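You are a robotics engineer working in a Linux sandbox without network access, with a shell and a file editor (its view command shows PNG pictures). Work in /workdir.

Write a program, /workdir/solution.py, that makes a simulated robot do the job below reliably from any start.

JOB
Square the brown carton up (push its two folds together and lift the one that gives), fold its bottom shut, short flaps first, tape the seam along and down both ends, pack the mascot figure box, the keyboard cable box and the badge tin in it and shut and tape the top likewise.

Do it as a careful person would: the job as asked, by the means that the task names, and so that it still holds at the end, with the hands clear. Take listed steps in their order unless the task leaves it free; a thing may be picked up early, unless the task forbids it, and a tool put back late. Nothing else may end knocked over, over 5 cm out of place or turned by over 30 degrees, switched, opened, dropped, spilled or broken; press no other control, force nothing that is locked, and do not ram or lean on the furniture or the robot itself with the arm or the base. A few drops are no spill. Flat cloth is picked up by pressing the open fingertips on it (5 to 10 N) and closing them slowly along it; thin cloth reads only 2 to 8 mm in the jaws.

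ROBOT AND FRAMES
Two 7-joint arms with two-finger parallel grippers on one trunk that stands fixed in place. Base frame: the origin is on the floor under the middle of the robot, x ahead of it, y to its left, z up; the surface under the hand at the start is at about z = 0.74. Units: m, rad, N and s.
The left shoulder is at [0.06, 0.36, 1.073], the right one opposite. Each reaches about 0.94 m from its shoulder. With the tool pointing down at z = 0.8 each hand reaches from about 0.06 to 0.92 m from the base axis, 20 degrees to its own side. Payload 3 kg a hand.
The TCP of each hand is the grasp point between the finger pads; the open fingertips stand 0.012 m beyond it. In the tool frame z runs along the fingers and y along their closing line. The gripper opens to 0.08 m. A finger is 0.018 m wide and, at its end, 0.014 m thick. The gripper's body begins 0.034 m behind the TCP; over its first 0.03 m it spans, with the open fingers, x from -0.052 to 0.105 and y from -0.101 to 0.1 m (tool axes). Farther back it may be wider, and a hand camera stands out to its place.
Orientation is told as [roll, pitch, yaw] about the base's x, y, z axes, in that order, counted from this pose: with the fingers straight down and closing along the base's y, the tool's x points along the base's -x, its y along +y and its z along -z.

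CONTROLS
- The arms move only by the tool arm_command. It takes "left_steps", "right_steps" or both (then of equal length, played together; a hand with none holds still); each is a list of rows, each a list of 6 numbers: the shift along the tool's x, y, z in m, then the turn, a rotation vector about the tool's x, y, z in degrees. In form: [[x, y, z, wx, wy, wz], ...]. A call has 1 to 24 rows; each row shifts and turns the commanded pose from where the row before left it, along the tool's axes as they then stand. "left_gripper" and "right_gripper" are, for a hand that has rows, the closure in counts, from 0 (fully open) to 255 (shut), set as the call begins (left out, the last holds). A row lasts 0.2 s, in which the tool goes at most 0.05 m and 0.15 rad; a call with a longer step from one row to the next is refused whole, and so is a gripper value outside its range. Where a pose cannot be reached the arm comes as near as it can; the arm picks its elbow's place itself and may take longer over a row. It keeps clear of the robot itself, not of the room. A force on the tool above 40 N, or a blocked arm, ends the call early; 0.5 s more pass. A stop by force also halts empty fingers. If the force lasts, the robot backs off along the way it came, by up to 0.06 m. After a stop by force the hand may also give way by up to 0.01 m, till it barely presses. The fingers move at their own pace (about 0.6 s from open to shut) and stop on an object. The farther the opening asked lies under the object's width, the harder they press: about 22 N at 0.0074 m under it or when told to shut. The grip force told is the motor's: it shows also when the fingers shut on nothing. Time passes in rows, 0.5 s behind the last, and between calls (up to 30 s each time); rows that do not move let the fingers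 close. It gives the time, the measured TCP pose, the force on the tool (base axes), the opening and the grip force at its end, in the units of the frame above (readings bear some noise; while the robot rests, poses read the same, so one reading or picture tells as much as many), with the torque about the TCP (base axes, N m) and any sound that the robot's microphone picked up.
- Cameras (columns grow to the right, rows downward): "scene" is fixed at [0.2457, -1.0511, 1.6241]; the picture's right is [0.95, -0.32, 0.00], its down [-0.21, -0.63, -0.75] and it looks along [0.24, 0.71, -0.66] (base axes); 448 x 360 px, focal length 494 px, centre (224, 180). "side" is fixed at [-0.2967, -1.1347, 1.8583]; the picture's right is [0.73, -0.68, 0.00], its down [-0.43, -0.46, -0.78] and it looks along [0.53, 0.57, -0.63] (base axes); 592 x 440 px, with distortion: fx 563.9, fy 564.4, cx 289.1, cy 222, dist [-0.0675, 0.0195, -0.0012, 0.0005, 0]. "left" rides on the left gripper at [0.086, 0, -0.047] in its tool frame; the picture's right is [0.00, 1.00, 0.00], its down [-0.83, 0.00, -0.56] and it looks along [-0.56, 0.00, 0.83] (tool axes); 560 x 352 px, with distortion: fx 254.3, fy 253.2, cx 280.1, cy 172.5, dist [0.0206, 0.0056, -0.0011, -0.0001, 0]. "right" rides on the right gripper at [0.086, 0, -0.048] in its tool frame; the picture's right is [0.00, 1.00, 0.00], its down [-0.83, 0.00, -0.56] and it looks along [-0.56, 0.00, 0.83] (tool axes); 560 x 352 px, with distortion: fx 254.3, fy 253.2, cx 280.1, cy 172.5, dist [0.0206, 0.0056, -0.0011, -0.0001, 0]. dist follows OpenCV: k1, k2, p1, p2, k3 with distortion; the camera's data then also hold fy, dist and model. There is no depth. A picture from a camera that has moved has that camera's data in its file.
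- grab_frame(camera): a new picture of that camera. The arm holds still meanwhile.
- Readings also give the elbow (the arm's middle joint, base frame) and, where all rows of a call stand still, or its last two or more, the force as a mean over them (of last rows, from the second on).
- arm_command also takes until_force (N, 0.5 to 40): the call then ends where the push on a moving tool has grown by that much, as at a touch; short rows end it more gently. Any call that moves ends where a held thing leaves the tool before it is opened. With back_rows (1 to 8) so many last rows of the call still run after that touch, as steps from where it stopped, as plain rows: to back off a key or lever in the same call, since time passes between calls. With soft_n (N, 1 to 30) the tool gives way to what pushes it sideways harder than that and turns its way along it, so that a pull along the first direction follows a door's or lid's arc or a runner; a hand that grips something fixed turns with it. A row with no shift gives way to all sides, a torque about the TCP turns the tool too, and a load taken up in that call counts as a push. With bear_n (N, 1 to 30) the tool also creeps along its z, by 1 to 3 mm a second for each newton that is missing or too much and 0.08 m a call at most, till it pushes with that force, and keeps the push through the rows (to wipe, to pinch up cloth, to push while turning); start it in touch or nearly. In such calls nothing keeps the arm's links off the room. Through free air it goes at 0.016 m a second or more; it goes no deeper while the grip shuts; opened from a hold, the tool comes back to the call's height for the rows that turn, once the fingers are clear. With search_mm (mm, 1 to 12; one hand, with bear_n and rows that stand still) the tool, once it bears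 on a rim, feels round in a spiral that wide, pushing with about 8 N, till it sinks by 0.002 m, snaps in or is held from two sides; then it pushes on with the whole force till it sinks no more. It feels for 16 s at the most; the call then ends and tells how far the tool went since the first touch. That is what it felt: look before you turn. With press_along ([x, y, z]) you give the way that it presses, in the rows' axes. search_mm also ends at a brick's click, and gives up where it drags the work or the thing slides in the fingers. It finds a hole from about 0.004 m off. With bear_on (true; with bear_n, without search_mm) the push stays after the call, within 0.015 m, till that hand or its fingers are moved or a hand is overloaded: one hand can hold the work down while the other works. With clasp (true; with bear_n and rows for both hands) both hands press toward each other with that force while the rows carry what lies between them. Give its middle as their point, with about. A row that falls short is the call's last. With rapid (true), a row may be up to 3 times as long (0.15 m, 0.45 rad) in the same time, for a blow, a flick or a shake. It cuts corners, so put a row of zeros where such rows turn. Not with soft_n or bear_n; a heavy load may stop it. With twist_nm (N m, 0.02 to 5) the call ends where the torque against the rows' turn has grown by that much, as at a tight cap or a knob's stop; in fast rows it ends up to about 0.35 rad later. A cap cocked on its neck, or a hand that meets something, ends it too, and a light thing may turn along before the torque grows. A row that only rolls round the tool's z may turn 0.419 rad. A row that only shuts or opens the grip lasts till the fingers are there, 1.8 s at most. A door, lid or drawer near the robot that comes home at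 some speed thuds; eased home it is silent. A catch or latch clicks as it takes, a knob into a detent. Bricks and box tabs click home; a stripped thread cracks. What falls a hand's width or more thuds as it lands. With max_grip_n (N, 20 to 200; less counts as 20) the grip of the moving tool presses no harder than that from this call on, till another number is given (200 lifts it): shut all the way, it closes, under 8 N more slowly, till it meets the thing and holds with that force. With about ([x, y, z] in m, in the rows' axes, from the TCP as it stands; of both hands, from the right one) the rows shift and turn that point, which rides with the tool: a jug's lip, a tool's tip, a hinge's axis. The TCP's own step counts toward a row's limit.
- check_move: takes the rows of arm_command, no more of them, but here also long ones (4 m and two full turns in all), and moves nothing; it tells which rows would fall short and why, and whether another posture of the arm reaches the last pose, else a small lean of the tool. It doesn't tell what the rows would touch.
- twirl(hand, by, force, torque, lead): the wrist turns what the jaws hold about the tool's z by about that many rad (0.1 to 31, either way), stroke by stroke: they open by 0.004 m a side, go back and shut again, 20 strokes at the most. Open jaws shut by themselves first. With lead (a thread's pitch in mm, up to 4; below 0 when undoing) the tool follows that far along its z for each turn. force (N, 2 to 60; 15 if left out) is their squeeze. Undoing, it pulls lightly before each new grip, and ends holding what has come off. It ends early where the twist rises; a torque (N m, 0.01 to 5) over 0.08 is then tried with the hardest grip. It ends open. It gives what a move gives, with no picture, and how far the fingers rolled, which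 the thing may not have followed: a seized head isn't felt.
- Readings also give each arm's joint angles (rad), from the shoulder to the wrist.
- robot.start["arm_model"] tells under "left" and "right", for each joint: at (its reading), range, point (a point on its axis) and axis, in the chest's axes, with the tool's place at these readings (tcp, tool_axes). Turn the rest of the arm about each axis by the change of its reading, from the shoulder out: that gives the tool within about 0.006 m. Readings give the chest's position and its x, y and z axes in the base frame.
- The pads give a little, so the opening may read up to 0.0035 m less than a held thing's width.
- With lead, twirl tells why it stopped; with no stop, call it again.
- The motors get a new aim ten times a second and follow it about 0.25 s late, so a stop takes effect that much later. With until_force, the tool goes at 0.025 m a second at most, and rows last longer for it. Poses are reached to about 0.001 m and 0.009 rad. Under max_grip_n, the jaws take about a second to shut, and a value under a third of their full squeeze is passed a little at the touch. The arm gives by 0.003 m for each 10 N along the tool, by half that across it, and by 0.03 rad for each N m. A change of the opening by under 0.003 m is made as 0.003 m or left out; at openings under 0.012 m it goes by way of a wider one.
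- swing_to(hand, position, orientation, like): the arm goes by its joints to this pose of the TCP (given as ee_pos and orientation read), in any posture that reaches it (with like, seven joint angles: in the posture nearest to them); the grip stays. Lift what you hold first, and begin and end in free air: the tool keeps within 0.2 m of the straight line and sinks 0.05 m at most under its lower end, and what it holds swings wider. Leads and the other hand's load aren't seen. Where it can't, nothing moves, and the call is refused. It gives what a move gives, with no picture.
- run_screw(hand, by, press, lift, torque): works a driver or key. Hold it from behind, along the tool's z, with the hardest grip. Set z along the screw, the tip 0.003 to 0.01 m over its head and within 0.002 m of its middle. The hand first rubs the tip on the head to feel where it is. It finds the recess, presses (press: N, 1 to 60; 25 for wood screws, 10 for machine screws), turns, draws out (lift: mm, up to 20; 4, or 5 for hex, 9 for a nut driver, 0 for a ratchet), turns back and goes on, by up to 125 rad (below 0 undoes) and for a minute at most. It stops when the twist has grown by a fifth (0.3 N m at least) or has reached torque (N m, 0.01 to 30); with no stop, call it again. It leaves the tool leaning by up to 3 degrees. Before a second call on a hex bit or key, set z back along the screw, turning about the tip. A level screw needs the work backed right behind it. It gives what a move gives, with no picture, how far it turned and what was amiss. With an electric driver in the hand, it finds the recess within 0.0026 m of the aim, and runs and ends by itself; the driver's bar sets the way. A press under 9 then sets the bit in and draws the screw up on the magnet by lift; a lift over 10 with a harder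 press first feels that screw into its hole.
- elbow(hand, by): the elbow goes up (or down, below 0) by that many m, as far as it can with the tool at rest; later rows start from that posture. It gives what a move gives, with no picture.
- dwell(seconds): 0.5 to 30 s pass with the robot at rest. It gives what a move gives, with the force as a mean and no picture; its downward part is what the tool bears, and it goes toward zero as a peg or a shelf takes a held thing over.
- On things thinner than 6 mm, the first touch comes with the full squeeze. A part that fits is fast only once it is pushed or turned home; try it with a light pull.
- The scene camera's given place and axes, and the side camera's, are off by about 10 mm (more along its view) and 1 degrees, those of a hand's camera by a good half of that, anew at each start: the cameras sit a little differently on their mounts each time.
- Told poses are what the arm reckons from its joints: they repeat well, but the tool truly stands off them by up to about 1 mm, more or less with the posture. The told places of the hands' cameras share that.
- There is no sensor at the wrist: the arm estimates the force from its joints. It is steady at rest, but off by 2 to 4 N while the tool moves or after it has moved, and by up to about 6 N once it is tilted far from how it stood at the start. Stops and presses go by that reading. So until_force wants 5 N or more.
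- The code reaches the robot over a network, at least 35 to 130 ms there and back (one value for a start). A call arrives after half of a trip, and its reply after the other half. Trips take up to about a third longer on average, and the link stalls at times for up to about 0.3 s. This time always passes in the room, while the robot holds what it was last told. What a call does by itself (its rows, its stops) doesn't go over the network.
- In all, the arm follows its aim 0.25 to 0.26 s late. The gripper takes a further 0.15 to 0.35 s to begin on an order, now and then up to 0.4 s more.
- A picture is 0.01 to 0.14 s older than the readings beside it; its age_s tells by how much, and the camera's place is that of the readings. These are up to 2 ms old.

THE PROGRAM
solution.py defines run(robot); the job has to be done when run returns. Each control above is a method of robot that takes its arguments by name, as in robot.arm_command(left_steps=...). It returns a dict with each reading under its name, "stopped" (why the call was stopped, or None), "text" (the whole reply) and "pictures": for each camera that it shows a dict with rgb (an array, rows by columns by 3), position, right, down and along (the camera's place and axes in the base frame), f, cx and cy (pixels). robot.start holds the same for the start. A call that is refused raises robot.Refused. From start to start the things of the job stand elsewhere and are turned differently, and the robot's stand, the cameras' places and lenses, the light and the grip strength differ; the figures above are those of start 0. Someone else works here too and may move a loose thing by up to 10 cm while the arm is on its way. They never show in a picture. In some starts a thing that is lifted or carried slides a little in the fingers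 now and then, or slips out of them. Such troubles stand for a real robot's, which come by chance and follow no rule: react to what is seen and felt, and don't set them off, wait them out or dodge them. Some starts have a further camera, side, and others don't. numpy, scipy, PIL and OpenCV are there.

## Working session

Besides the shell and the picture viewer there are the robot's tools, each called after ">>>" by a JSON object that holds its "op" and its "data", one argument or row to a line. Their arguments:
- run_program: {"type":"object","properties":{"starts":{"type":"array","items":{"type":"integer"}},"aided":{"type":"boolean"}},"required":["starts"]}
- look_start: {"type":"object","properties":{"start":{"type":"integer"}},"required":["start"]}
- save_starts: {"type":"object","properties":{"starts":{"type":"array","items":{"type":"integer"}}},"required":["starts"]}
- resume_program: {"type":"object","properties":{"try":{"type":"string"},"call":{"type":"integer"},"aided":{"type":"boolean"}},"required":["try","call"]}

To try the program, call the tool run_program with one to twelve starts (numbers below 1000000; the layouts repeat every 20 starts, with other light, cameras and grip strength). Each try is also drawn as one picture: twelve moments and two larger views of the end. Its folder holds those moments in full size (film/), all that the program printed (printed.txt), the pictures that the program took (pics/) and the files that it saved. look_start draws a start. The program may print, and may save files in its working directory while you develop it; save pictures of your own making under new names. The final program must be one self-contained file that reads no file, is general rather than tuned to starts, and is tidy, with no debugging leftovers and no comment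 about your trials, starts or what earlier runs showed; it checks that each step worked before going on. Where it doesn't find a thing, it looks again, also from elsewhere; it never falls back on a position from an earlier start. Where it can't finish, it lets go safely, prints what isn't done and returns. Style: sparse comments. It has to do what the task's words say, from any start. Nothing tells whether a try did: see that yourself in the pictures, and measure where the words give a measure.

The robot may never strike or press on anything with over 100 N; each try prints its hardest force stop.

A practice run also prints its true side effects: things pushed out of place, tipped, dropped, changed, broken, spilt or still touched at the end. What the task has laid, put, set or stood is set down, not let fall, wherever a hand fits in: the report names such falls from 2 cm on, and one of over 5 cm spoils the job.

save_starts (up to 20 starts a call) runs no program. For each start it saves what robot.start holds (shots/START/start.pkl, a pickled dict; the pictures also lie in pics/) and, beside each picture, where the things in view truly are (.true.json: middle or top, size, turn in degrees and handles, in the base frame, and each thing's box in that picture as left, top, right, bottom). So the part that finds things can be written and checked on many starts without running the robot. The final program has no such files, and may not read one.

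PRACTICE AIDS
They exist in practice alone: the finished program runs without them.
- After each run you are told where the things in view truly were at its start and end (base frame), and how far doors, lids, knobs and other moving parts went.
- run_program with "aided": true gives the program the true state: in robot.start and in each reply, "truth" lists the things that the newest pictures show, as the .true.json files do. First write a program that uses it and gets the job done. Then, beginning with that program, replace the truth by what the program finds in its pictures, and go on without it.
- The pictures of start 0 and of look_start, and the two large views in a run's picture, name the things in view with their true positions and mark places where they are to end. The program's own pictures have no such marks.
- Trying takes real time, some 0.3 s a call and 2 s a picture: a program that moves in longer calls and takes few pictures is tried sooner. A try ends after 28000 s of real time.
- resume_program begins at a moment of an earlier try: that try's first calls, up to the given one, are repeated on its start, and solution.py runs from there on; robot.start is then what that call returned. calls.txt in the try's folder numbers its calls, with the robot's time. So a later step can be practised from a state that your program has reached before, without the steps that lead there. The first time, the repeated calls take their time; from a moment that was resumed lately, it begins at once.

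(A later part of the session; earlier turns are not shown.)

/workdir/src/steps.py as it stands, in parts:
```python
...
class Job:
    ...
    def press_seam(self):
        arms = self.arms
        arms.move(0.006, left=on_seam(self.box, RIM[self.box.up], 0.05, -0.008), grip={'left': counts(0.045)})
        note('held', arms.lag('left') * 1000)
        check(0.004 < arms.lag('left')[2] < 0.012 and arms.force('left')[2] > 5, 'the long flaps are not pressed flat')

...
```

```bash
cd /workdir && cat final.sh && wc -l src/*.py
```

```text
#!/bin/bash
cd /workdir && cat src/base.py src/shapes.py src/view.py src/sight.py src/steps.py | grep -vE '^\s*note\(' > solution.py && python3 - <<'P'
import ast,re,builtins,collections
s=open('solution.py').read(); t=ast.parse(s); compile(s,'s','exec')
assert 'note' not in s.replace('Notes where',''), 'note left'
words=collections.Counter(re.findall(r'[A-Za-z_]\w*',s))
defs=set()
for n in ast.walk(t):
    if isinstance(n,(ast.FunctionDef,ast.ClassDef)): defs.add(n.name)
    if isinstance(n,ast.Name) and isinstance(n.ctx,ast.Store): defs.add(n.id)
    if isinstance(n,ast.arg): defs.add(n.arg)
    if isinstance(n,ast.alias): defs.add(n.asname or n.name)
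    if isinstance(n,ast.ExceptHandler) and n.name: defs.add(n.name)
print('once only:',[d for d in defs if words[d]<2])
print('undefined:',{n.id for n in ast.walk(t) if isinstance(n,ast.Name) and n.id not in defs and not hasattr(builtins,n.id)})
for f in ast.walk(t):
    if isinstance(f,ast.FunctionDef):
        st={n.id for n in ast.walk(f) if isinstance(n,ast.Name) and isinstance(n.ctx,ast.Store)}|{a.arg for a in f.args.args}
        ld={n.id for n in ast.walk(f) if isinstance(n,ast.Name) and isinstance(n.ctx,ast.Load)}
        u=st-ld-{'_','self'}
        if u: print('unused in',f.name,u)
print(len(s.splitlines()),'lines; longest',max(map(len,s.splitlines())))
P
  219 src/base.py
   87 src/dev.py
  259 src/shapes.py
  190 src/sight.py
  825 src/steps.py
   11 src/sv.py
  274 src/view.py
 1865 total
```

```bash
cd /workdir
./final.sh && cp solution.py exp/final_v4.py && cat src/base.py && sed -n 1,420p src/steps.py
```

```text
once only: ['run']
undefined: set()
1725 lines; longest 127
"""Squares a flat carton up, shuts and tapes its bottom, packs three things, shuts and tapes its top."""
from functools import partial

import cv2
import numpy as np
from scipy.optimize import least_squares
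from scipy.spatial.transform import Rotation

X, Y, Z = np.eye(3)
HANDS = ('left', 'right')
SIDE = {'left': 1, 'right': -1}
DOWN = np.diag([-1.0, 1.0, -1.0])
TIP = 0.012
OPEN, SHUT = 0, 255
SHOULDER = {h: np.array([0.06, 0.36 * s, 1.073]) for h, s in SIDE.items()}
TABLE, CLEAR = 0.74, 1.08
OWN_SIDE = {'left': np.array([0.42, 0.25, CLEAR]), 'right': np.array([0.46, -0.52, CLEAR])}


class Trouble(Exception):
    pass


def check(condition, otherwise):
    if not condition:
        raise Trouble(otherwise)


# ---------------------------------------------------------------- geometry

def vec(*values):
    return np.array(values, float)


def unit(v):
    return v / np.linalg.norm(v)


def cos(deg):
    return np.cos(np.radians(deg))


def sin(deg):
    return np.sin(np.radians(deg))


def rot(axis, deg):
    return Rotation.from_rotvec(unit(axis) * np.radians(deg)).as_matrix()


def heading(deg):
    return vec(cos(deg), sin(deg), 0)


def bearing(v):
    return np.degrees(np.arctan2(v[1], v[0]))


def wrap(deg, period=360):
    return (deg + period / 2) % period - period / 2


def frame(z, x=None, y=None):
    z = unit(z)
    x = unit(np.cross(y, z) if x is None else x - z * (x @ z))
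    return np.column_stack([x, np.cross(z, x), z])


def down(yaw=0):
    return rot(Z, yaw) @ DOWN


def lean(toward, deg, camera=1):
    """Tool pointing down, its wrist leaning `toward`; the camera on that side (1) or opposite (-1)."""
    return frame(-cos(deg) * Z - sin(deg) * toward, x=camera * (cos(deg) * toward - sin(deg) * Z))


def touching(point, normal, R):
    """Pose in which the fingertips' foremost edge lies on a surface."""
    return point - R @ vec(-0.009 * np.clip(8 * normal @ R[:, 0], -1, 1), 0, TIP), R


def shifted(pose, by):
    return pose[0] + by, pose[1]


def angle_between(a, b):
    return Rotation.from_matrix(a[1].T @ b[1]).magnitude()


def between(a, b, n):
    turn = Rotation.from_matrix(a[1].T @ b[1]).as_rotvec()
    return [(a[0] + (b[0] - a[0]) * k, a[1] @ Rotation.from_rotvec(turn * k).as_matrix())
            for k in np.arange(1, n + 1) / n]


def ramp(keys, steps):
    """Rows of numbers through the keys, no column changing by more than its step."""
    keys = np.array(keys, float)
    out = [keys[0]]
    for a, b in zip(keys, keys[1:]):
        n = max(1, int(np.ceil(np.max(np.abs(b - a) / steps))))
        out += [a + (b - a) * k / n for k in range(1, n + 1)]
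    return out


def counts(opening):
    return int(round(255 * (1 - opening / 0.08)))


# ---------------------------------------------------------------- the arms

class Arms:
    def __init__(self, robot):
        self.robot = robot
        self.now = robot.start
        self.heard = ''
        self.aim = {h: self.pose(h) for h in HANDS}

    def pose(self, hand):
        R = Rotation.from_euler('xyz', self.now[hand + '_orientation']).as_matrix() @ DOWN
        return vec(*self.now[hand + '_ee_pos']), R

    def force(self, hand):
        return vec(*self.now[hand + '_force'])

    def width(self, hand):
        return self.now[hand + '_width']

    def call(self, name, **args):
        try:
            reply = getattr(self.robot, name)(**args)
        except self.robot.Refused as refusal:
            raise Trouble(str(refusal)) from refusal
        if 'left_ee_pos' in reply:
            self.now = reply
        # a stop of one arm leaves both commanded to where they are
        if reply.get('stopped'):
            self.aim = {h: self.pose(h) for h in HANDS}
        self.heard += str(reply.get('heard', ''))
        return reply

    def rows(self, start, poses):
        out = []
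        for (p0, R0), (p1, R1) in zip([start] + poses, poses):
            turn = Rotation.from_matrix(R0.T @ R1).as_rotvec(degrees=True)
            out.append([float(v) for v in np.r_[R0.T @ (p1 - p0), turn]])
        return out

    def move(self, step=0.045, grip=None, must=True, left=None, right=None, **options):
        """Takes the hands together through their poses; tells whether they got to the end."""
        goals = {h: g if isinstance(g, list) else [g] for h, g in zip(HANDS, (left, right)) if g is not None}
        paths = {h: [self.aim[h]] for h in goals}
        for k in range(max(map(len, goals.values()))):
            legs = {h: (paths[h][-1], g[min(k, len(g) - 1)]) for h, g in goals.items()}
            n = max(max(np.linalg.norm(b[0] - a[0]) / step, angle_between(a, b) / 0.14) for a, b in legs.values())
            for h, (a, b) in legs.items():
                paths[h] += between(a, b, max(1, int(np.ceil(n - 1e-6))))
        for i in range(1, len(next(iter(paths.values()))), 24):
            args = {h + '_steps': self.rows(p[i - 1], p[i:i + 24]) for h, p in paths.items()}
            args.update({h + '_gripper': g for h, g in (grip or {}).items()})
            reply = self.call('arm_command', **args, **options)
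            why = reply['stopped'] or next((k for k in reply if 'out of reach' in k), None)
            for h, p in paths.items():
                self.aim[h] = self.pose(h) if why else p[i:i + 24][-1]
            if why and must:
                raise Trouble(why)
            if why:
                return False
        return True

    def play(self, moments, step=0.045, **options):
        return self.move(step, **{h: [m[h] for m in moments] for h in moments[0]}, **options)

    def lag(self, hand):
        """How far what the hand touches keeps it from its aim."""
        return self.pose(hand)[0] - self.aim[hand][0]

    def rise(self, *hands):
        """Takes the hands up clear of everything: straight, or else slanting toward their own sides."""
        for share in (0, 0.15, 0.3):
            low = {h: (vec(*(p + share * (OWN_SIDE[h] - p))[:2], CLEAR), R)
                   for h, (p, R) in self.aim.items() if h in hands and p[2] < CLEAR - 0.001}
            if not low or self.move(must=False, **low):
                return True
        return False

    def grip(self, **args):
        closure = {h: args.pop(h) for h in HANDS if h in args}
        self.move(grip=closure, **{h: [self.aim[h]] * 2 for h in closure}, **args)

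    def pressed_apart(self, direction):
        return abs((self.lag('left') - self.lag('right')) @ direction)

    def holds(self, hand, width):
        return 0.45 * width < self.width(hand) < width + 0.006

    def swing(self, hand, pose, wrist=None, swivel=0):
        """Goes by the joints, so as to arrive with the elbow up and the wrist as asked or unwound."""
        toward = bearing(pose[0] - SHOULDER[hand])
        spin = wrap(SIDE[hand] * (bearing(-pose[1][:, 0]) - toward) + 45) - 45
        like = (swivel - SIDE[hand] * np.radians(toward), 0.2, -swivel, 2.2, *(wrist or (0, 0.9, np.radians(spin))))
        try:
            reply = self.call('swing_to', hand=hand, position=pose[0].tolist(), like=[float(v) for v in like],
                              orientation=Rotation.from_matrix(pose[1] @ DOWN).as_euler('xyz').tolist())
        except Trouble:
            note('REFUSED', hand)
            return self.move(**{hand: pose})
        check(not reply['stopped'], reply['stopped'])
        self.aim[hand] = pose

    def travel(self, wrist=None, grip=None, **poses):
        """Up clear of everything, across and down to the poses."""
        check(self.rise(*poses), 'a hand does not get clear')
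        for h in sorted(poses, key=lambda h: SIDE[h] * (self.aim[h][0] - poses[h][0])[1]):
            above = vec(*poses[h][0][:2], max(poses[h][0][2], CLEAR)), poses[h][1]
            if np.linalg.norm(above[0] - self.aim[h][0]) > 0.04 or angle_between(above, self.aim[h]) > 0.2:
                self.swing(h, above, wrist)
        self.move(grip=grip, **poses)


# ---------------------------------------------------------------- the job

SURVEY = (((0.36, 0.22, 1.20), (0.60, 0.20), 0), ((0.45, 0.12, 1.16), (0.52, 0.30), 50),
          ((0.50, 0.24, 1.20), (0.50, 0.20), 0), ((0.48, 0.40, 1.16), (0.56, 0.20), -50),
          ((0.60, 0.42, 1.18), (0.52, 0.16), -100))
PARKED = {h: (OWN_SIDE[h], down(-20 * s)) for h, s in SIDE.items()}
# the last three joints, where the arm has to arrive in a certain posture
GUN_WRIST, PINCH_WRIST, CLASP_WRIST, RIGHT_WRIST = (2.1, 0.3, 0.9), (1.7, 0.8, 0.3), (1.5, 0.8, 1.2), (0.3, 0.6, 0.3)
# the roller's place along the seam, its height and the gun's tilt before and after a strip
HOVER = (-0.19, 0.05, -20)
# the hand's pose and opening on the tape gun, by what that rests on
GUN_GRIPS = {'plate': (on_handle(GUN_LEAN), HANDLE_WIDTH), 'tail': ((vec(0.035, -0.022, 0.0275), frame(Y, x=-X)), 0.055),
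             'hub': ((vec(-0.058, -0.016, 0.022), rot(X, 180) @ on_handle(GUN_LEAN)[1]), HANDLE_WIDTH)}
# where the end walls are clasped: distance from the taped face, offset from the middle
TIPPING, RISING = (0.034, 0.042), (0.088, 0.033)
# lean and depth of the grip; tilt, offset and the least height of the hand at which the thing touches down in the carton
GRASPS = dict(zip(ITEMS, ((24, 0.009), (31, 0.005), (-18, 0.002))))
SETTINGS = dict(zip(ITEMS, ((-14, -0.012, 0.092), (18, 0.017, 0.0935), (-4, -0.002, 0))))


def spots(x, y, yaws, step=0.012):
    return np.array([(*p, yaw) for p in lattice(*zip(x, y), step) for yaw in yaws])


def choose(candidates, gaps, enough, near, weight=0.03):
    """The spot with the most room, up to enough; of like ones the nearest."""
    best = np.argmax(np.minimum(gaps, enough) - weight * vec(*[Place(*c).gap(near) for c in candidates]))
    return Place(*candidates[best], room=gaps[best])


class Job:
    def __init__(self, robot):
        self.arms = Arms(robot)
        self.mounts, self.views, self.items, self.lifted = {}, [], {}, []
        self.box = self.gun = self.gun_home = self.hold = self.tray = self.leaflet = self.edge = self.lane = None
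        self.state, self.gun_out = 'open', False

    # ------------------------------------------------------------ looking

    def shoot(self, *hands):
        views = [View(h, self.arms.call('grab_frame', camera=h)['pictures'][h], self.arms.width(h)) for h in hands]
        return [view.correct(*self.mounts[view.hand]) for view in views] if self.mounts else views

    def scan(self, shift=0):
        """Pictures of the whole table from several places."""
        views = []
        for (x, y, z), (tx, ty), yaw in SURVEY:
            poses = {h: viewing(vec(x + shift, s * (y + 0.08) - 0.12, z + shift),
                                vec(tx, s * (ty - 0.04) - 0.12, TABLE), s * yaw)
                     for h, s in SIDE.items()}
            if views:
                self.arms.move(**poses)
            else:
                self.arms.travel(grip=dict.fromkeys(HANDS, OPEN), **poses)
            views += self.shoot(*HANDS)
        return views

    def survey(self):
        views, self.mounts = [], {}
        for shift in (0, 0.04, -0.03):
            views += self.scan(shift)
            if not self.mounts:
                errors = mount_errors(views)
                self.mounts = {h: (errors[h], table_tint([v for v in views if v.hand == h])) for h in HANDS}
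                views = [view.correct(*self.mounts[view.hand]) for view in views]
            self.tray, self.leaflet = self.tray or find_tray(views), self.leaflet or find_leaflet(views)
            self.box = self.box or find_flat(views, MIDDLE, WHOLE_TABLE)
            self.gun = self.gun or find_gun(views, MIDDLE, WHOLE_TABLE)
            self.items = {n: self.items.get(n) or find_item(views, MIDDLE, WHOLE_TABLE, n, self.tray) for n in ITEMS}
            missing = [n for n, found in {'carton': self.box, 'tape gun': self.gun, **self.items}.items() if not found]
            if not missing and self.tray and self.leaflet:
                break
            views = views[-10:]
        check(not missing, f'not seen: {", ".join(missing)}')
        self.edge, self.lane, self.gun_home = find_table_edge(views), self.gun.y + 0.29, self.gun
        note('survey', self.box, self.gun, *self.items.values(), self.tray, self.leaflet, self.edge)

    def spot(self, what, near, look, find):
        """Finds a thing from close by; where it is not, looks all over the table and then closely again."""
        for tries in range(4):
            self.views = look(near, 0.02 * tries)
            found = find(self.views, near, NEARBY)
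            note('SPOT', what, found)
            if found and np.linalg.norm(found.at() - near.at()) < 0.05:
                return found
            near = found or tries and find(self.scan(0.02 * (tries - 1)), near, WHOLE_TABLE) or near
        raise Trouble(f'the {what} is not seen')

    def moved_to(self, place, find, *hands):
        """A last look before touching a thing: its new place, if it is no longer where it was."""
        found = find(self.shoot(*hands), place, NEARBY)
        note('LATE', found, found and found.gap(place, 180))
        return found if found and found.gap(place, 180) > 0.016 else None

    def carton_finder(self, *ways):
        return lambda *where: find_carton(*where, ways, self.state)

    def look_at_flat(self):
        def look(flat, higher):
            spot = Place(flat.x, flat.y, np.clip(flat.yaw, -115, -65))
            self.arms.travel(grip=dict.fromkeys(HANDS, OPEN), **{
                h: viewing(spot.at(-0.24 * s, 0, 0.27 + higher), spot.at(-0.07 * s), spot.yaw + 90 - 90 * s)
                for h, s in SIDE.items()})
            return self.shoot(*HANDS)

        self.box = self.spot('flat carton', self.box, look, find_flat)

    def look_at_box(self, *ways, aside=0):
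        def look(box, back):
            spot = Place(box.x, box.y, np.interp(box.yaw, (90, TAPING_YAW), (90, 113)))
            self.arms.travel(grip=dict.fromkeys(HANDS, OPEN), **{
                h: viewing(spot.at(0.23 * s, 0.1 - back - aside, 0.42 + back),
                           spot.at(0.04 * s, 0, 0.1), spot.yaw - 90 - 58 * s)
                for h, s in SIDE.items()})
            return self.shoot(*HANDS)

        self.box = self.spot('carton', self.box, look, self.carton_finder(*ways))

    def confirm(self, test, looks=3):
        """Tries a test on the last pictures of the carton, then on ones from other places."""
        views = self.views
        for aside in (0.07, -0.05)[:looks - 1]:
            if not test(views, self.box):
                self.look_at_box(self.box.up, aside=aside)
                views = views + self.views
        return test(views, self.box)

    def expect(self, place):
        """Notes where the carton should have come to stand."""
        self.box = Place(place.x, place.y, place.yaw % 180, up=self.box.up, flaps=None)

    # ------------------------------------------------------------ finding room

    def fixed(self):
        return (gun_solids(self.gun) + ([solid(self.tray, TRAY)] if self.tray else [])
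< truncated lines 360-388 >
...(0, 0, -turn), half, rim, 0, 0.015) for turn in range(0, 91, 15) for half in (END, FACE)]
        shape = underside([ORIGIN.at() + np.hypot(END, FACE) * heading(a) for a in range(0, 360, 8)],
                          hand_points(at_walls(ORIGIN, END, rim, 25, 0.015), *moments))
        return np.min([room(shape, candidates, self.solids()), candidates[:, 0] - self.edge - 0.1, candidates[:, 0] - 0.42,
                       0.015 + leeway(moments + [{'left': on_seam(ORIGIN, rim, 0.05, 0.08)}], candidates)], 0)

    def free_spot(self, body, moments, x, near):
        candidates = in_reach(moments, self.patch(range(77, 98, 5), x))
        spot = choose(candidates, room(underside(body, hand_points(*moments)), candidates, self.solids()), 0.018, near, 0.06)
        note('flip', spot, spot.room)
        return spot

    # ------------------------------------------------------------ squaring up

    def make_room(self):
        """Slides the flat carton until the fingers fit beside both folds."""
        body = outline(0.18, 0.126)
        shape = underside(hand_points(squeeze(ORIGIN, *SQUEEZE[0][:4], -0.005)), body)
        moments = [squeeze(ORIGIN, *key) for key in SQUEEZE]
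        for tries in range(10):
            self.look_at_flat()
            flat, solids = self.box, self.solids()
            candidates = in_reach(moments, self.patch(range(-110, -69, 5), step=0.006))
            goal = choose(candidates, room(shape, candidates, solids), 0.012, flat, 0.05)
            gap = room(shape, flat.spot, solids)[0]
            note('flat', flat, gap, goal, goal.room)
            if (abs(flat.yaw + 90) < 26 and flat.x > self.edge + 0.105 and gap > min(0.004, goal.room - 0.001 * (2 + tries))
                    and (leeway(moments, flat.spot)[0] > 0 or flat.gap(goal) < 0.02)):
                return
            turn = wrap(goal.yaw - flat.yaw)
            stops = self.patch(flat.yaw + np.clip(turn * np.linspace(0.4 * (abs(turn) > 45), 1, 5), -45, 45))
            stops = np.vstack([goal.spot[:int(abs(turn) <= 45)], stops])
            ends = [flat.spot, goal.spot] if abs(turn) < 90 else [flat.spot]
            gaps = np.min([room(body, end + k * (stops - end), solids) for end in ends for k in np.linspace(0.15, 1, 7)], 0)
            self.slide(choose(stops, gaps, min(0.002, room(body, flat.spot, solids)[0]), goal, 0.02))
        raise Trouble('there is no room to squeeze the carton')

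    def slide(self, goal):
        arms, flat = self.arms, self.box
        turn = wrap(goal.yaw - flat.yaw)
        start = Place(flat.x, flat.y, -90 - min(turn, 0))
        end = Place(goal.x, goal.y, start.yaw + turn)
        note('slide', goal)
        arms.play([on_flat(start, 0.1)], grip=dict.fromkeys(HANDS, counts(0.04)))
        if not self.moved_to(flat, find_flat, *HANDS):
            arms.play([on_flat(start, 0.012)])
            arms.play([on_flat(start, -0.003)], 0.005)
            arms.play([on_flat(start.toward(end, k), -0.003) for k in np.linspace(0, 1, 3 + int(abs(turn) / 4))], 0.012)
            arms.play([on_flat(end, 0.008)], 0.006)
            self.box = Place(goal.x, goal.y, goal.yaw, up='flat')

    def raise_carton(self):
        """Pushes the folds together, lifts the one that gives until the walls have passed square, and stands it up."""
        arms, flat = self.arms, self.box
        moments = [upend(ORIGIN, 0.126, 90, s) for s in (0, 0.027, 0.054)]
        candidates = in_reach(moments, self.patch(range(-105, -69, 5), (0.11, 0.29)))
        shape = underside(outline(0.1, 0.14), hand_points(*moments))
        stand = choose(candidates, room(shape, candidates, self.solids()), 0.02, flat)
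        note('stand', stand, stand.room)
        keys = np.array(SQUEEZE, float)
        beside = squeeze(flat, *keys[0, :4], -0.005)
        arms.play([{h: shifted(p, 0.08 * Z) for h, p in beside.items()}], grip=dict.fromkeys(HANDS, counts(0.049)))
        if self.moved_to(flat, find_flat, *HANDS):
            return
        arms.play([{h: shifted(p, 0.025 * Z) for h, p in beside.items()}])
        arms.play([beside], 0.008)
        note('beside', *[arms.lag(h) * 1000 for h in HANDS])
        check(max(arms.lag(h)[2] for h in HANDS) < 0.003, 'a finger came down on the carton')
        arms.play([squeeze(flat, *keys[0])], 0.004)
        keys[:2, 4] += np.clip(0.0005 * (26 - (arms.force('right') - arms.force('left')) @ flat.u / 2), 0, 0.008)
        arms.play([squeeze(flat, *keys[0])], 0.002)
        note('pressed', *[arms.lag(h) * 1000 for h in HANDS])
        check(arms.pressed_apart(flat.u) > 0.008, 'the fingers miss the folds')
        arms.play([squeeze(flat, *key) for key in ramp(keys[:2], (2, 9, 9, 9, 1)) + ramp(keys[1:3], (3.5, 4, 4, 4, 1))[1:]])
        note('lifted', *[arms.lag(h) * 1000 for h in HANDS])
        turned = flat.moved(0.03, 0, min(-92 - flat.yaw, 0)).moved(-0.03)
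        arms.play([squeeze(flat.toward(turned, np.clip((key[1] - 25) / 25 + (key[0] > 128), 0, 1)), *key)
                   for key in ramp(keys[2:], (4.5, 4, 4, 4, 1))[1:]])
        note('diamond', *[arms.lag(h) * 1000 for h in HANDS])
        check(arms.pressed_apart(turned.u) > 0.0015, 'the carton has not opened')
        start = turned.moved(*(sum(p for p, _ in squeeze(ORIGIN, *SQUEEZE[-1]).values())[:2] / 2))
        arms.play([upend(start, z, 0) for z in (0.16, 0.175, 0.195)]
                  + [upend(start.toward(stand, k), 0.21, 90 * k) for k in np.linspace(0, 1, 16)]
                  + [upend(stand, z, 90) for z in (0.18, 0.15, 0.135, 0.13, 0.126)])
        note('stood', *[arms.lag(h) * 1000 for h in HANDS])
        arms.play([upend(stand, 0.126, 90, s) for s in (0.002, 0.005, 0.012, 0.02, 0.03, 0.04, 0.048, 0.056)])
        arms.play([upend(stand, z, 90, s) for z, s in ((0.14, 0.064), (0.18, 0.08), (0.34, 0.09))])
        self.box.up = 'bottom'
        self.expect(stand.moved(turn=141))

    def square_up(self):
        for _ in range(4):
            if self.box.up == 'flat':
                self.make_room()
                self.raise_carton()
            if self.box.up != 'flat':
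                self.look_at_box('bottom', 'flat')
            if self.box.up == 'bottom':
                return
        raise Trouble('the carton stays flat')

    # ------------------------------------------------------------ moving the standing carton

    def carry(self, goal):
        """Takes the open carton by its near flap."""
        arms, box, rim = self.arms, self.box, RIM[self.box.up]
        lift = 0.008 if box.up == 'bottom' or len(self.items) == len(ITEMS) else 0
        arms.travel(right=PARKED['right'], left=over_near_flap(box, rim, 0.06), grip={'left': counts(0.05)})
        arms.move(0.02, left=over_near_flap(box, rim))
        arms.grip(left=SHUT)
        note('pinch', arms.width('left'))
        if arms.holds('left', BOARD):
            arms.move(0.02, left=[over_near_flap(box.toward(goal, k), rim, lift) for k in np.linspace(0, 1, 6)])
            arms.move(0.004, left=over_near_flap(goal, rim))
            self.expect(goal)
        arms.grip(left=counts(0.04))
        arms.move(left=shifted(arms.aim['left'], 0.06 * Z))

    def bring_home(self, slack=0):
        """Carries the open carton to where there is room to work on it, unless it has that."""
        candidates = spots((0.45, 0.58), self.lane + vec(-0.1, 0.1), (88, 91, 94))
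        home = choose(candidates, self.folding_room(candidates), 0.035, Place(0.51, -0.16, 91))
        for tries in range(5):
            note('home', home, home.room, self.folding_room(self.box.spot)[0])
            if self.folding_room(self.box.spot)[0] > min(0.015, home.room - 0.006) - slack - 0.003 * tries:
                return
            self.carry(home)
            self.look_at_box(self.box.up)
        raise Trouble('the carton cannot be moved into reach')

    def shove(self, goal, turn):
        """Slides the carton between the open fingers of both hands, turning it by about a right angle at most."""
        arms, box, rim, way = self.arms, self.box, RIM[self.box.up], goal.at() - self.box.at()
        quarters = round((80 - box.yaw - turn / 2) / 90)
        # the carton goes where the fingers push it and does not follow them along its walls
        if (abs(turn) < 8 and box.yaw > 115 and abs(way @ box.v) > abs(way @ box.u)
                and distance(hand_points(at_walls(box.moved(turn=-90), FACE, rim, 0, 0.02)), self.solids()).min() > 0.002):
            quarters = -1
        start, half = box.moved(turn=90 * quarters), FACE if quarters % 2 else END
        stop, slant = Place(goal.x, goal.y, start.yaw + turn), 25 * (self.state != 'shut' and half == END)

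        def hands(place, *offsets):
            return at_walls(place, half, rim, max(slant, (place.yaw - 55) / 6), *offsets)

        def overhead(place):
            return [hands(place.moved(turn=k), END - half + 0.04, 0.11) for k in np.arange(0, max(88 - place.yaw, 1), 14)]

        arms.travel(**overhead(start)[-1], grip=dict.fromkeys(HANDS, counts(0.06)))
        arms.play(overhead(start)[-2::-1] + [hands(start, 0.02, 0.05), hands(start, 0.015)], 0.02)
        arms.play([hands(start, -0.004)], 0.005)
        arms.play([hands(start.toward(stop, k), -0.004) for k in np.linspace(0, 1, 3 + int(abs(turn) / 4))[1:]], 0.014)
        note('turned', *[arms.lag(h) * 1000 for h in HANDS])
        self.expect(Place(goal.x, goal.y, box.yaw + turn))
        arms.play([hands(stop, 0.008)], 0.005)
        arms.play([hands(stop, 0.012, 0.05)] + overhead(stop))

    def turn(self, angle, goal, fits):
        """Shoves the carton until it has turned by the angle and stands at the goal, or where it fits as well."""
        for tries in range(7):
            if abs(angle) < 4 + tries and fits(0.002 * tries):
                return
            before, step = self.box, angle if abs(angle) < 98 else 90 * np.sign(angle)
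            self.shove(goal, step)
            self.look_at_box(before.up)
            angle -= step + wrap(self.box.yaw - before.yaw - step, 180)
        raise Trouble('the carton does not turn')

    def turn_for_taping(self, more=0):
        candidates = spots((0.44, 0.58), self.lane + vec(-0.06, 0.14), (TAPING_YAW,))
        goal = choose(candidates, self.taping_room(candidates), 0.03, self.box)
        note('taping', goal, goal.room, self.taping_room(self.box.spot)[0])
        self.turn(wrap(TAPING_YAW - self.box.yaw, 180) + more, goal,
                  lambda slack: self.taping_room(self.box.spot)[0] > min(0.015, goal.room - 0.008) - slack)

    # ------------------------------------------------------------ folding

    def fold_short_flaps(self):
        arms, box, rim = self.arms, self.box, RIM[self.box.up]
        arms.travel(**on_short_flaps(box, rim, -0.035, 0.13), grip=dict.fromkeys(HANDS, OPEN))
        arms.play([on_short_flaps(box, rim, -0.03, 0.045)])
        arms.play([on_short_flaps(box, rim, 0.022, 0.045), on_short_flaps(box, rim, 0.022, 0.002)], 0.008)
        arms.play([on_short_flaps(box, rim, 0.022, -0.016)], 0.005)
        note('shorts', *[arms.lag(h) * 1000 for h in HANDS])
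        arms.play([on_short_flaps(box, rim, 0.022, 0.06)], 0.015)
        arms.play([on_short_flaps(box, rim, 0, 0.12)])
        self.state = 'shorts'

    def fold_long_flaps(self):
        """Bends the far flap over the short ones while they are held down, then the near one."""
        arms, box, rim = self.arms, self.box, RIM[self.box.up]
        near, far = (angle * (angle > 12) for angle in box.flaps[2:])

        def pinch(hand, angle, back=0):
            return pinching_long_flap(box, rim, hand, angle, back)

        arms.travel(PINCH_WRIST, {'left': counts(0.04)}, left=pinch('left', far, 0.05))
        arms.travel(grip={'right': OPEN}, right=across_short_flaps(box, rim, 0.05))
        arms.move(0.012, left=pinch('left', far), right=across_short_flaps(box, rim, -0.004))
        arms.grip(left=SHUT)
        note('far pinched', arms.width('left'), arms.lag('right') * 1000)
        check(arms.holds('left', BOARD), 'the far flap is not in the fingers')
        arms.move(left=[pinch('left', a) for a in np.linspace(far, 36, 13)[1:]])
        arms.move(right=[across_short_flaps(box, rim, 0.12), shifted(across_short_flaps(box, rim, 0.18), -0.1 * box.u)])
        arms.travel(RIGHT_WRIST, {'right': counts(0.04)}, right=pinch('right', near, 0.05))
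        arms.move(0.012, left=[pinch('left', a) for a in range(42, 67, 6)],
                  right=[pinch('right', near, b) for b in np.linspace(0.04, 0, 5)])
        arms.grip(right=SHUT)
        note('near pinched', arms.width('right'))
        check(arms.holds('right', BOARD), 'the near flap is not in the fingers')
        arms.move(right=[pinch('right', a) for a in (*range(3, 30, 3), *range(30, 67, 6)) if a > min(near, 60)])
        arms.play([{h: pinch(h, a) for h in HANDS} for a in range(60, 35, -6)])
        arms.grip(**dict.fromkeys(HANDS, counts(0.035)))
        arms.play([{h: pinch(h, 36, 0.05) for h in HANDS}], 0.02)

    def crease(self):
        """Presses both long flaps flat, so that they spring back only half way."""
        arms, box, rim = self.arms, self.box, RIM[self.box.up]
        arms.travel(**on_long_flaps(box, rim, 10), grip=dict.fromkeys(HANDS, SHUT))
        arms.play([on_long_flaps(box, rim, a) for a in range(15, 96, 5)])
        note('creased', *[arms.lag(h) * 1000 for h in HANDS])
        arms.play([on_long_flaps(box, rim, a) for a in range(85, 24, -15)] + [on_long_flaps(box, rim, 25, 0.08)])
        self.state = 'ajar'

    def fold(self, end):
        for _ in range(7):
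            self.look_at_box(end)
            if max(self.box.flaps[2:]) < 12:
                self.bring_home(0.012 * (min(self.box.flaps[:2]) > 40))
            shorts, longs = self.box.flaps[:2], self.box.flaps[2:]
            if self.state == 'ajar' and min(longs) > 20:
                return
            if max(longs) < 12 and min(shorts) < 40:
                self.fold_short_flaps()
                continue
            if min(longs) < 12:
                self.fold_long_flaps()
            self.crease()
        raise Trouble('the flaps do not stay folded')

    # ------------------------------------------------------------ taping

    def with_gun(self, *poses):
        return [compose(pose, self.hold) for pose in poses]

    def look_at_gun(self):
        """Finds the tape gun, and brings it back to its place if it has left that while in the hand."""
        def look(gun, higher):
            eye = vec(np.clip(gun.x, 0.46, 0.72) - 0.1, min(gun.y, -0.25), TABLE + 0.36 + higher)
            self.arms.travel(right=viewing(eye + 0.07 * Y, gun.at() + 0.03 * X, 0), grip={'right': OPEN})
            views = self.shoot('right')
            self.arms.move(right=viewing(eye - 0.12 * Y, gun.at() + 0.03 * X, 20))
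            return views + self.shoot('right')

        for _ in range(8):
            self.gun = gun = self.spot('tape gun', self.gun, look, find_gun)
```

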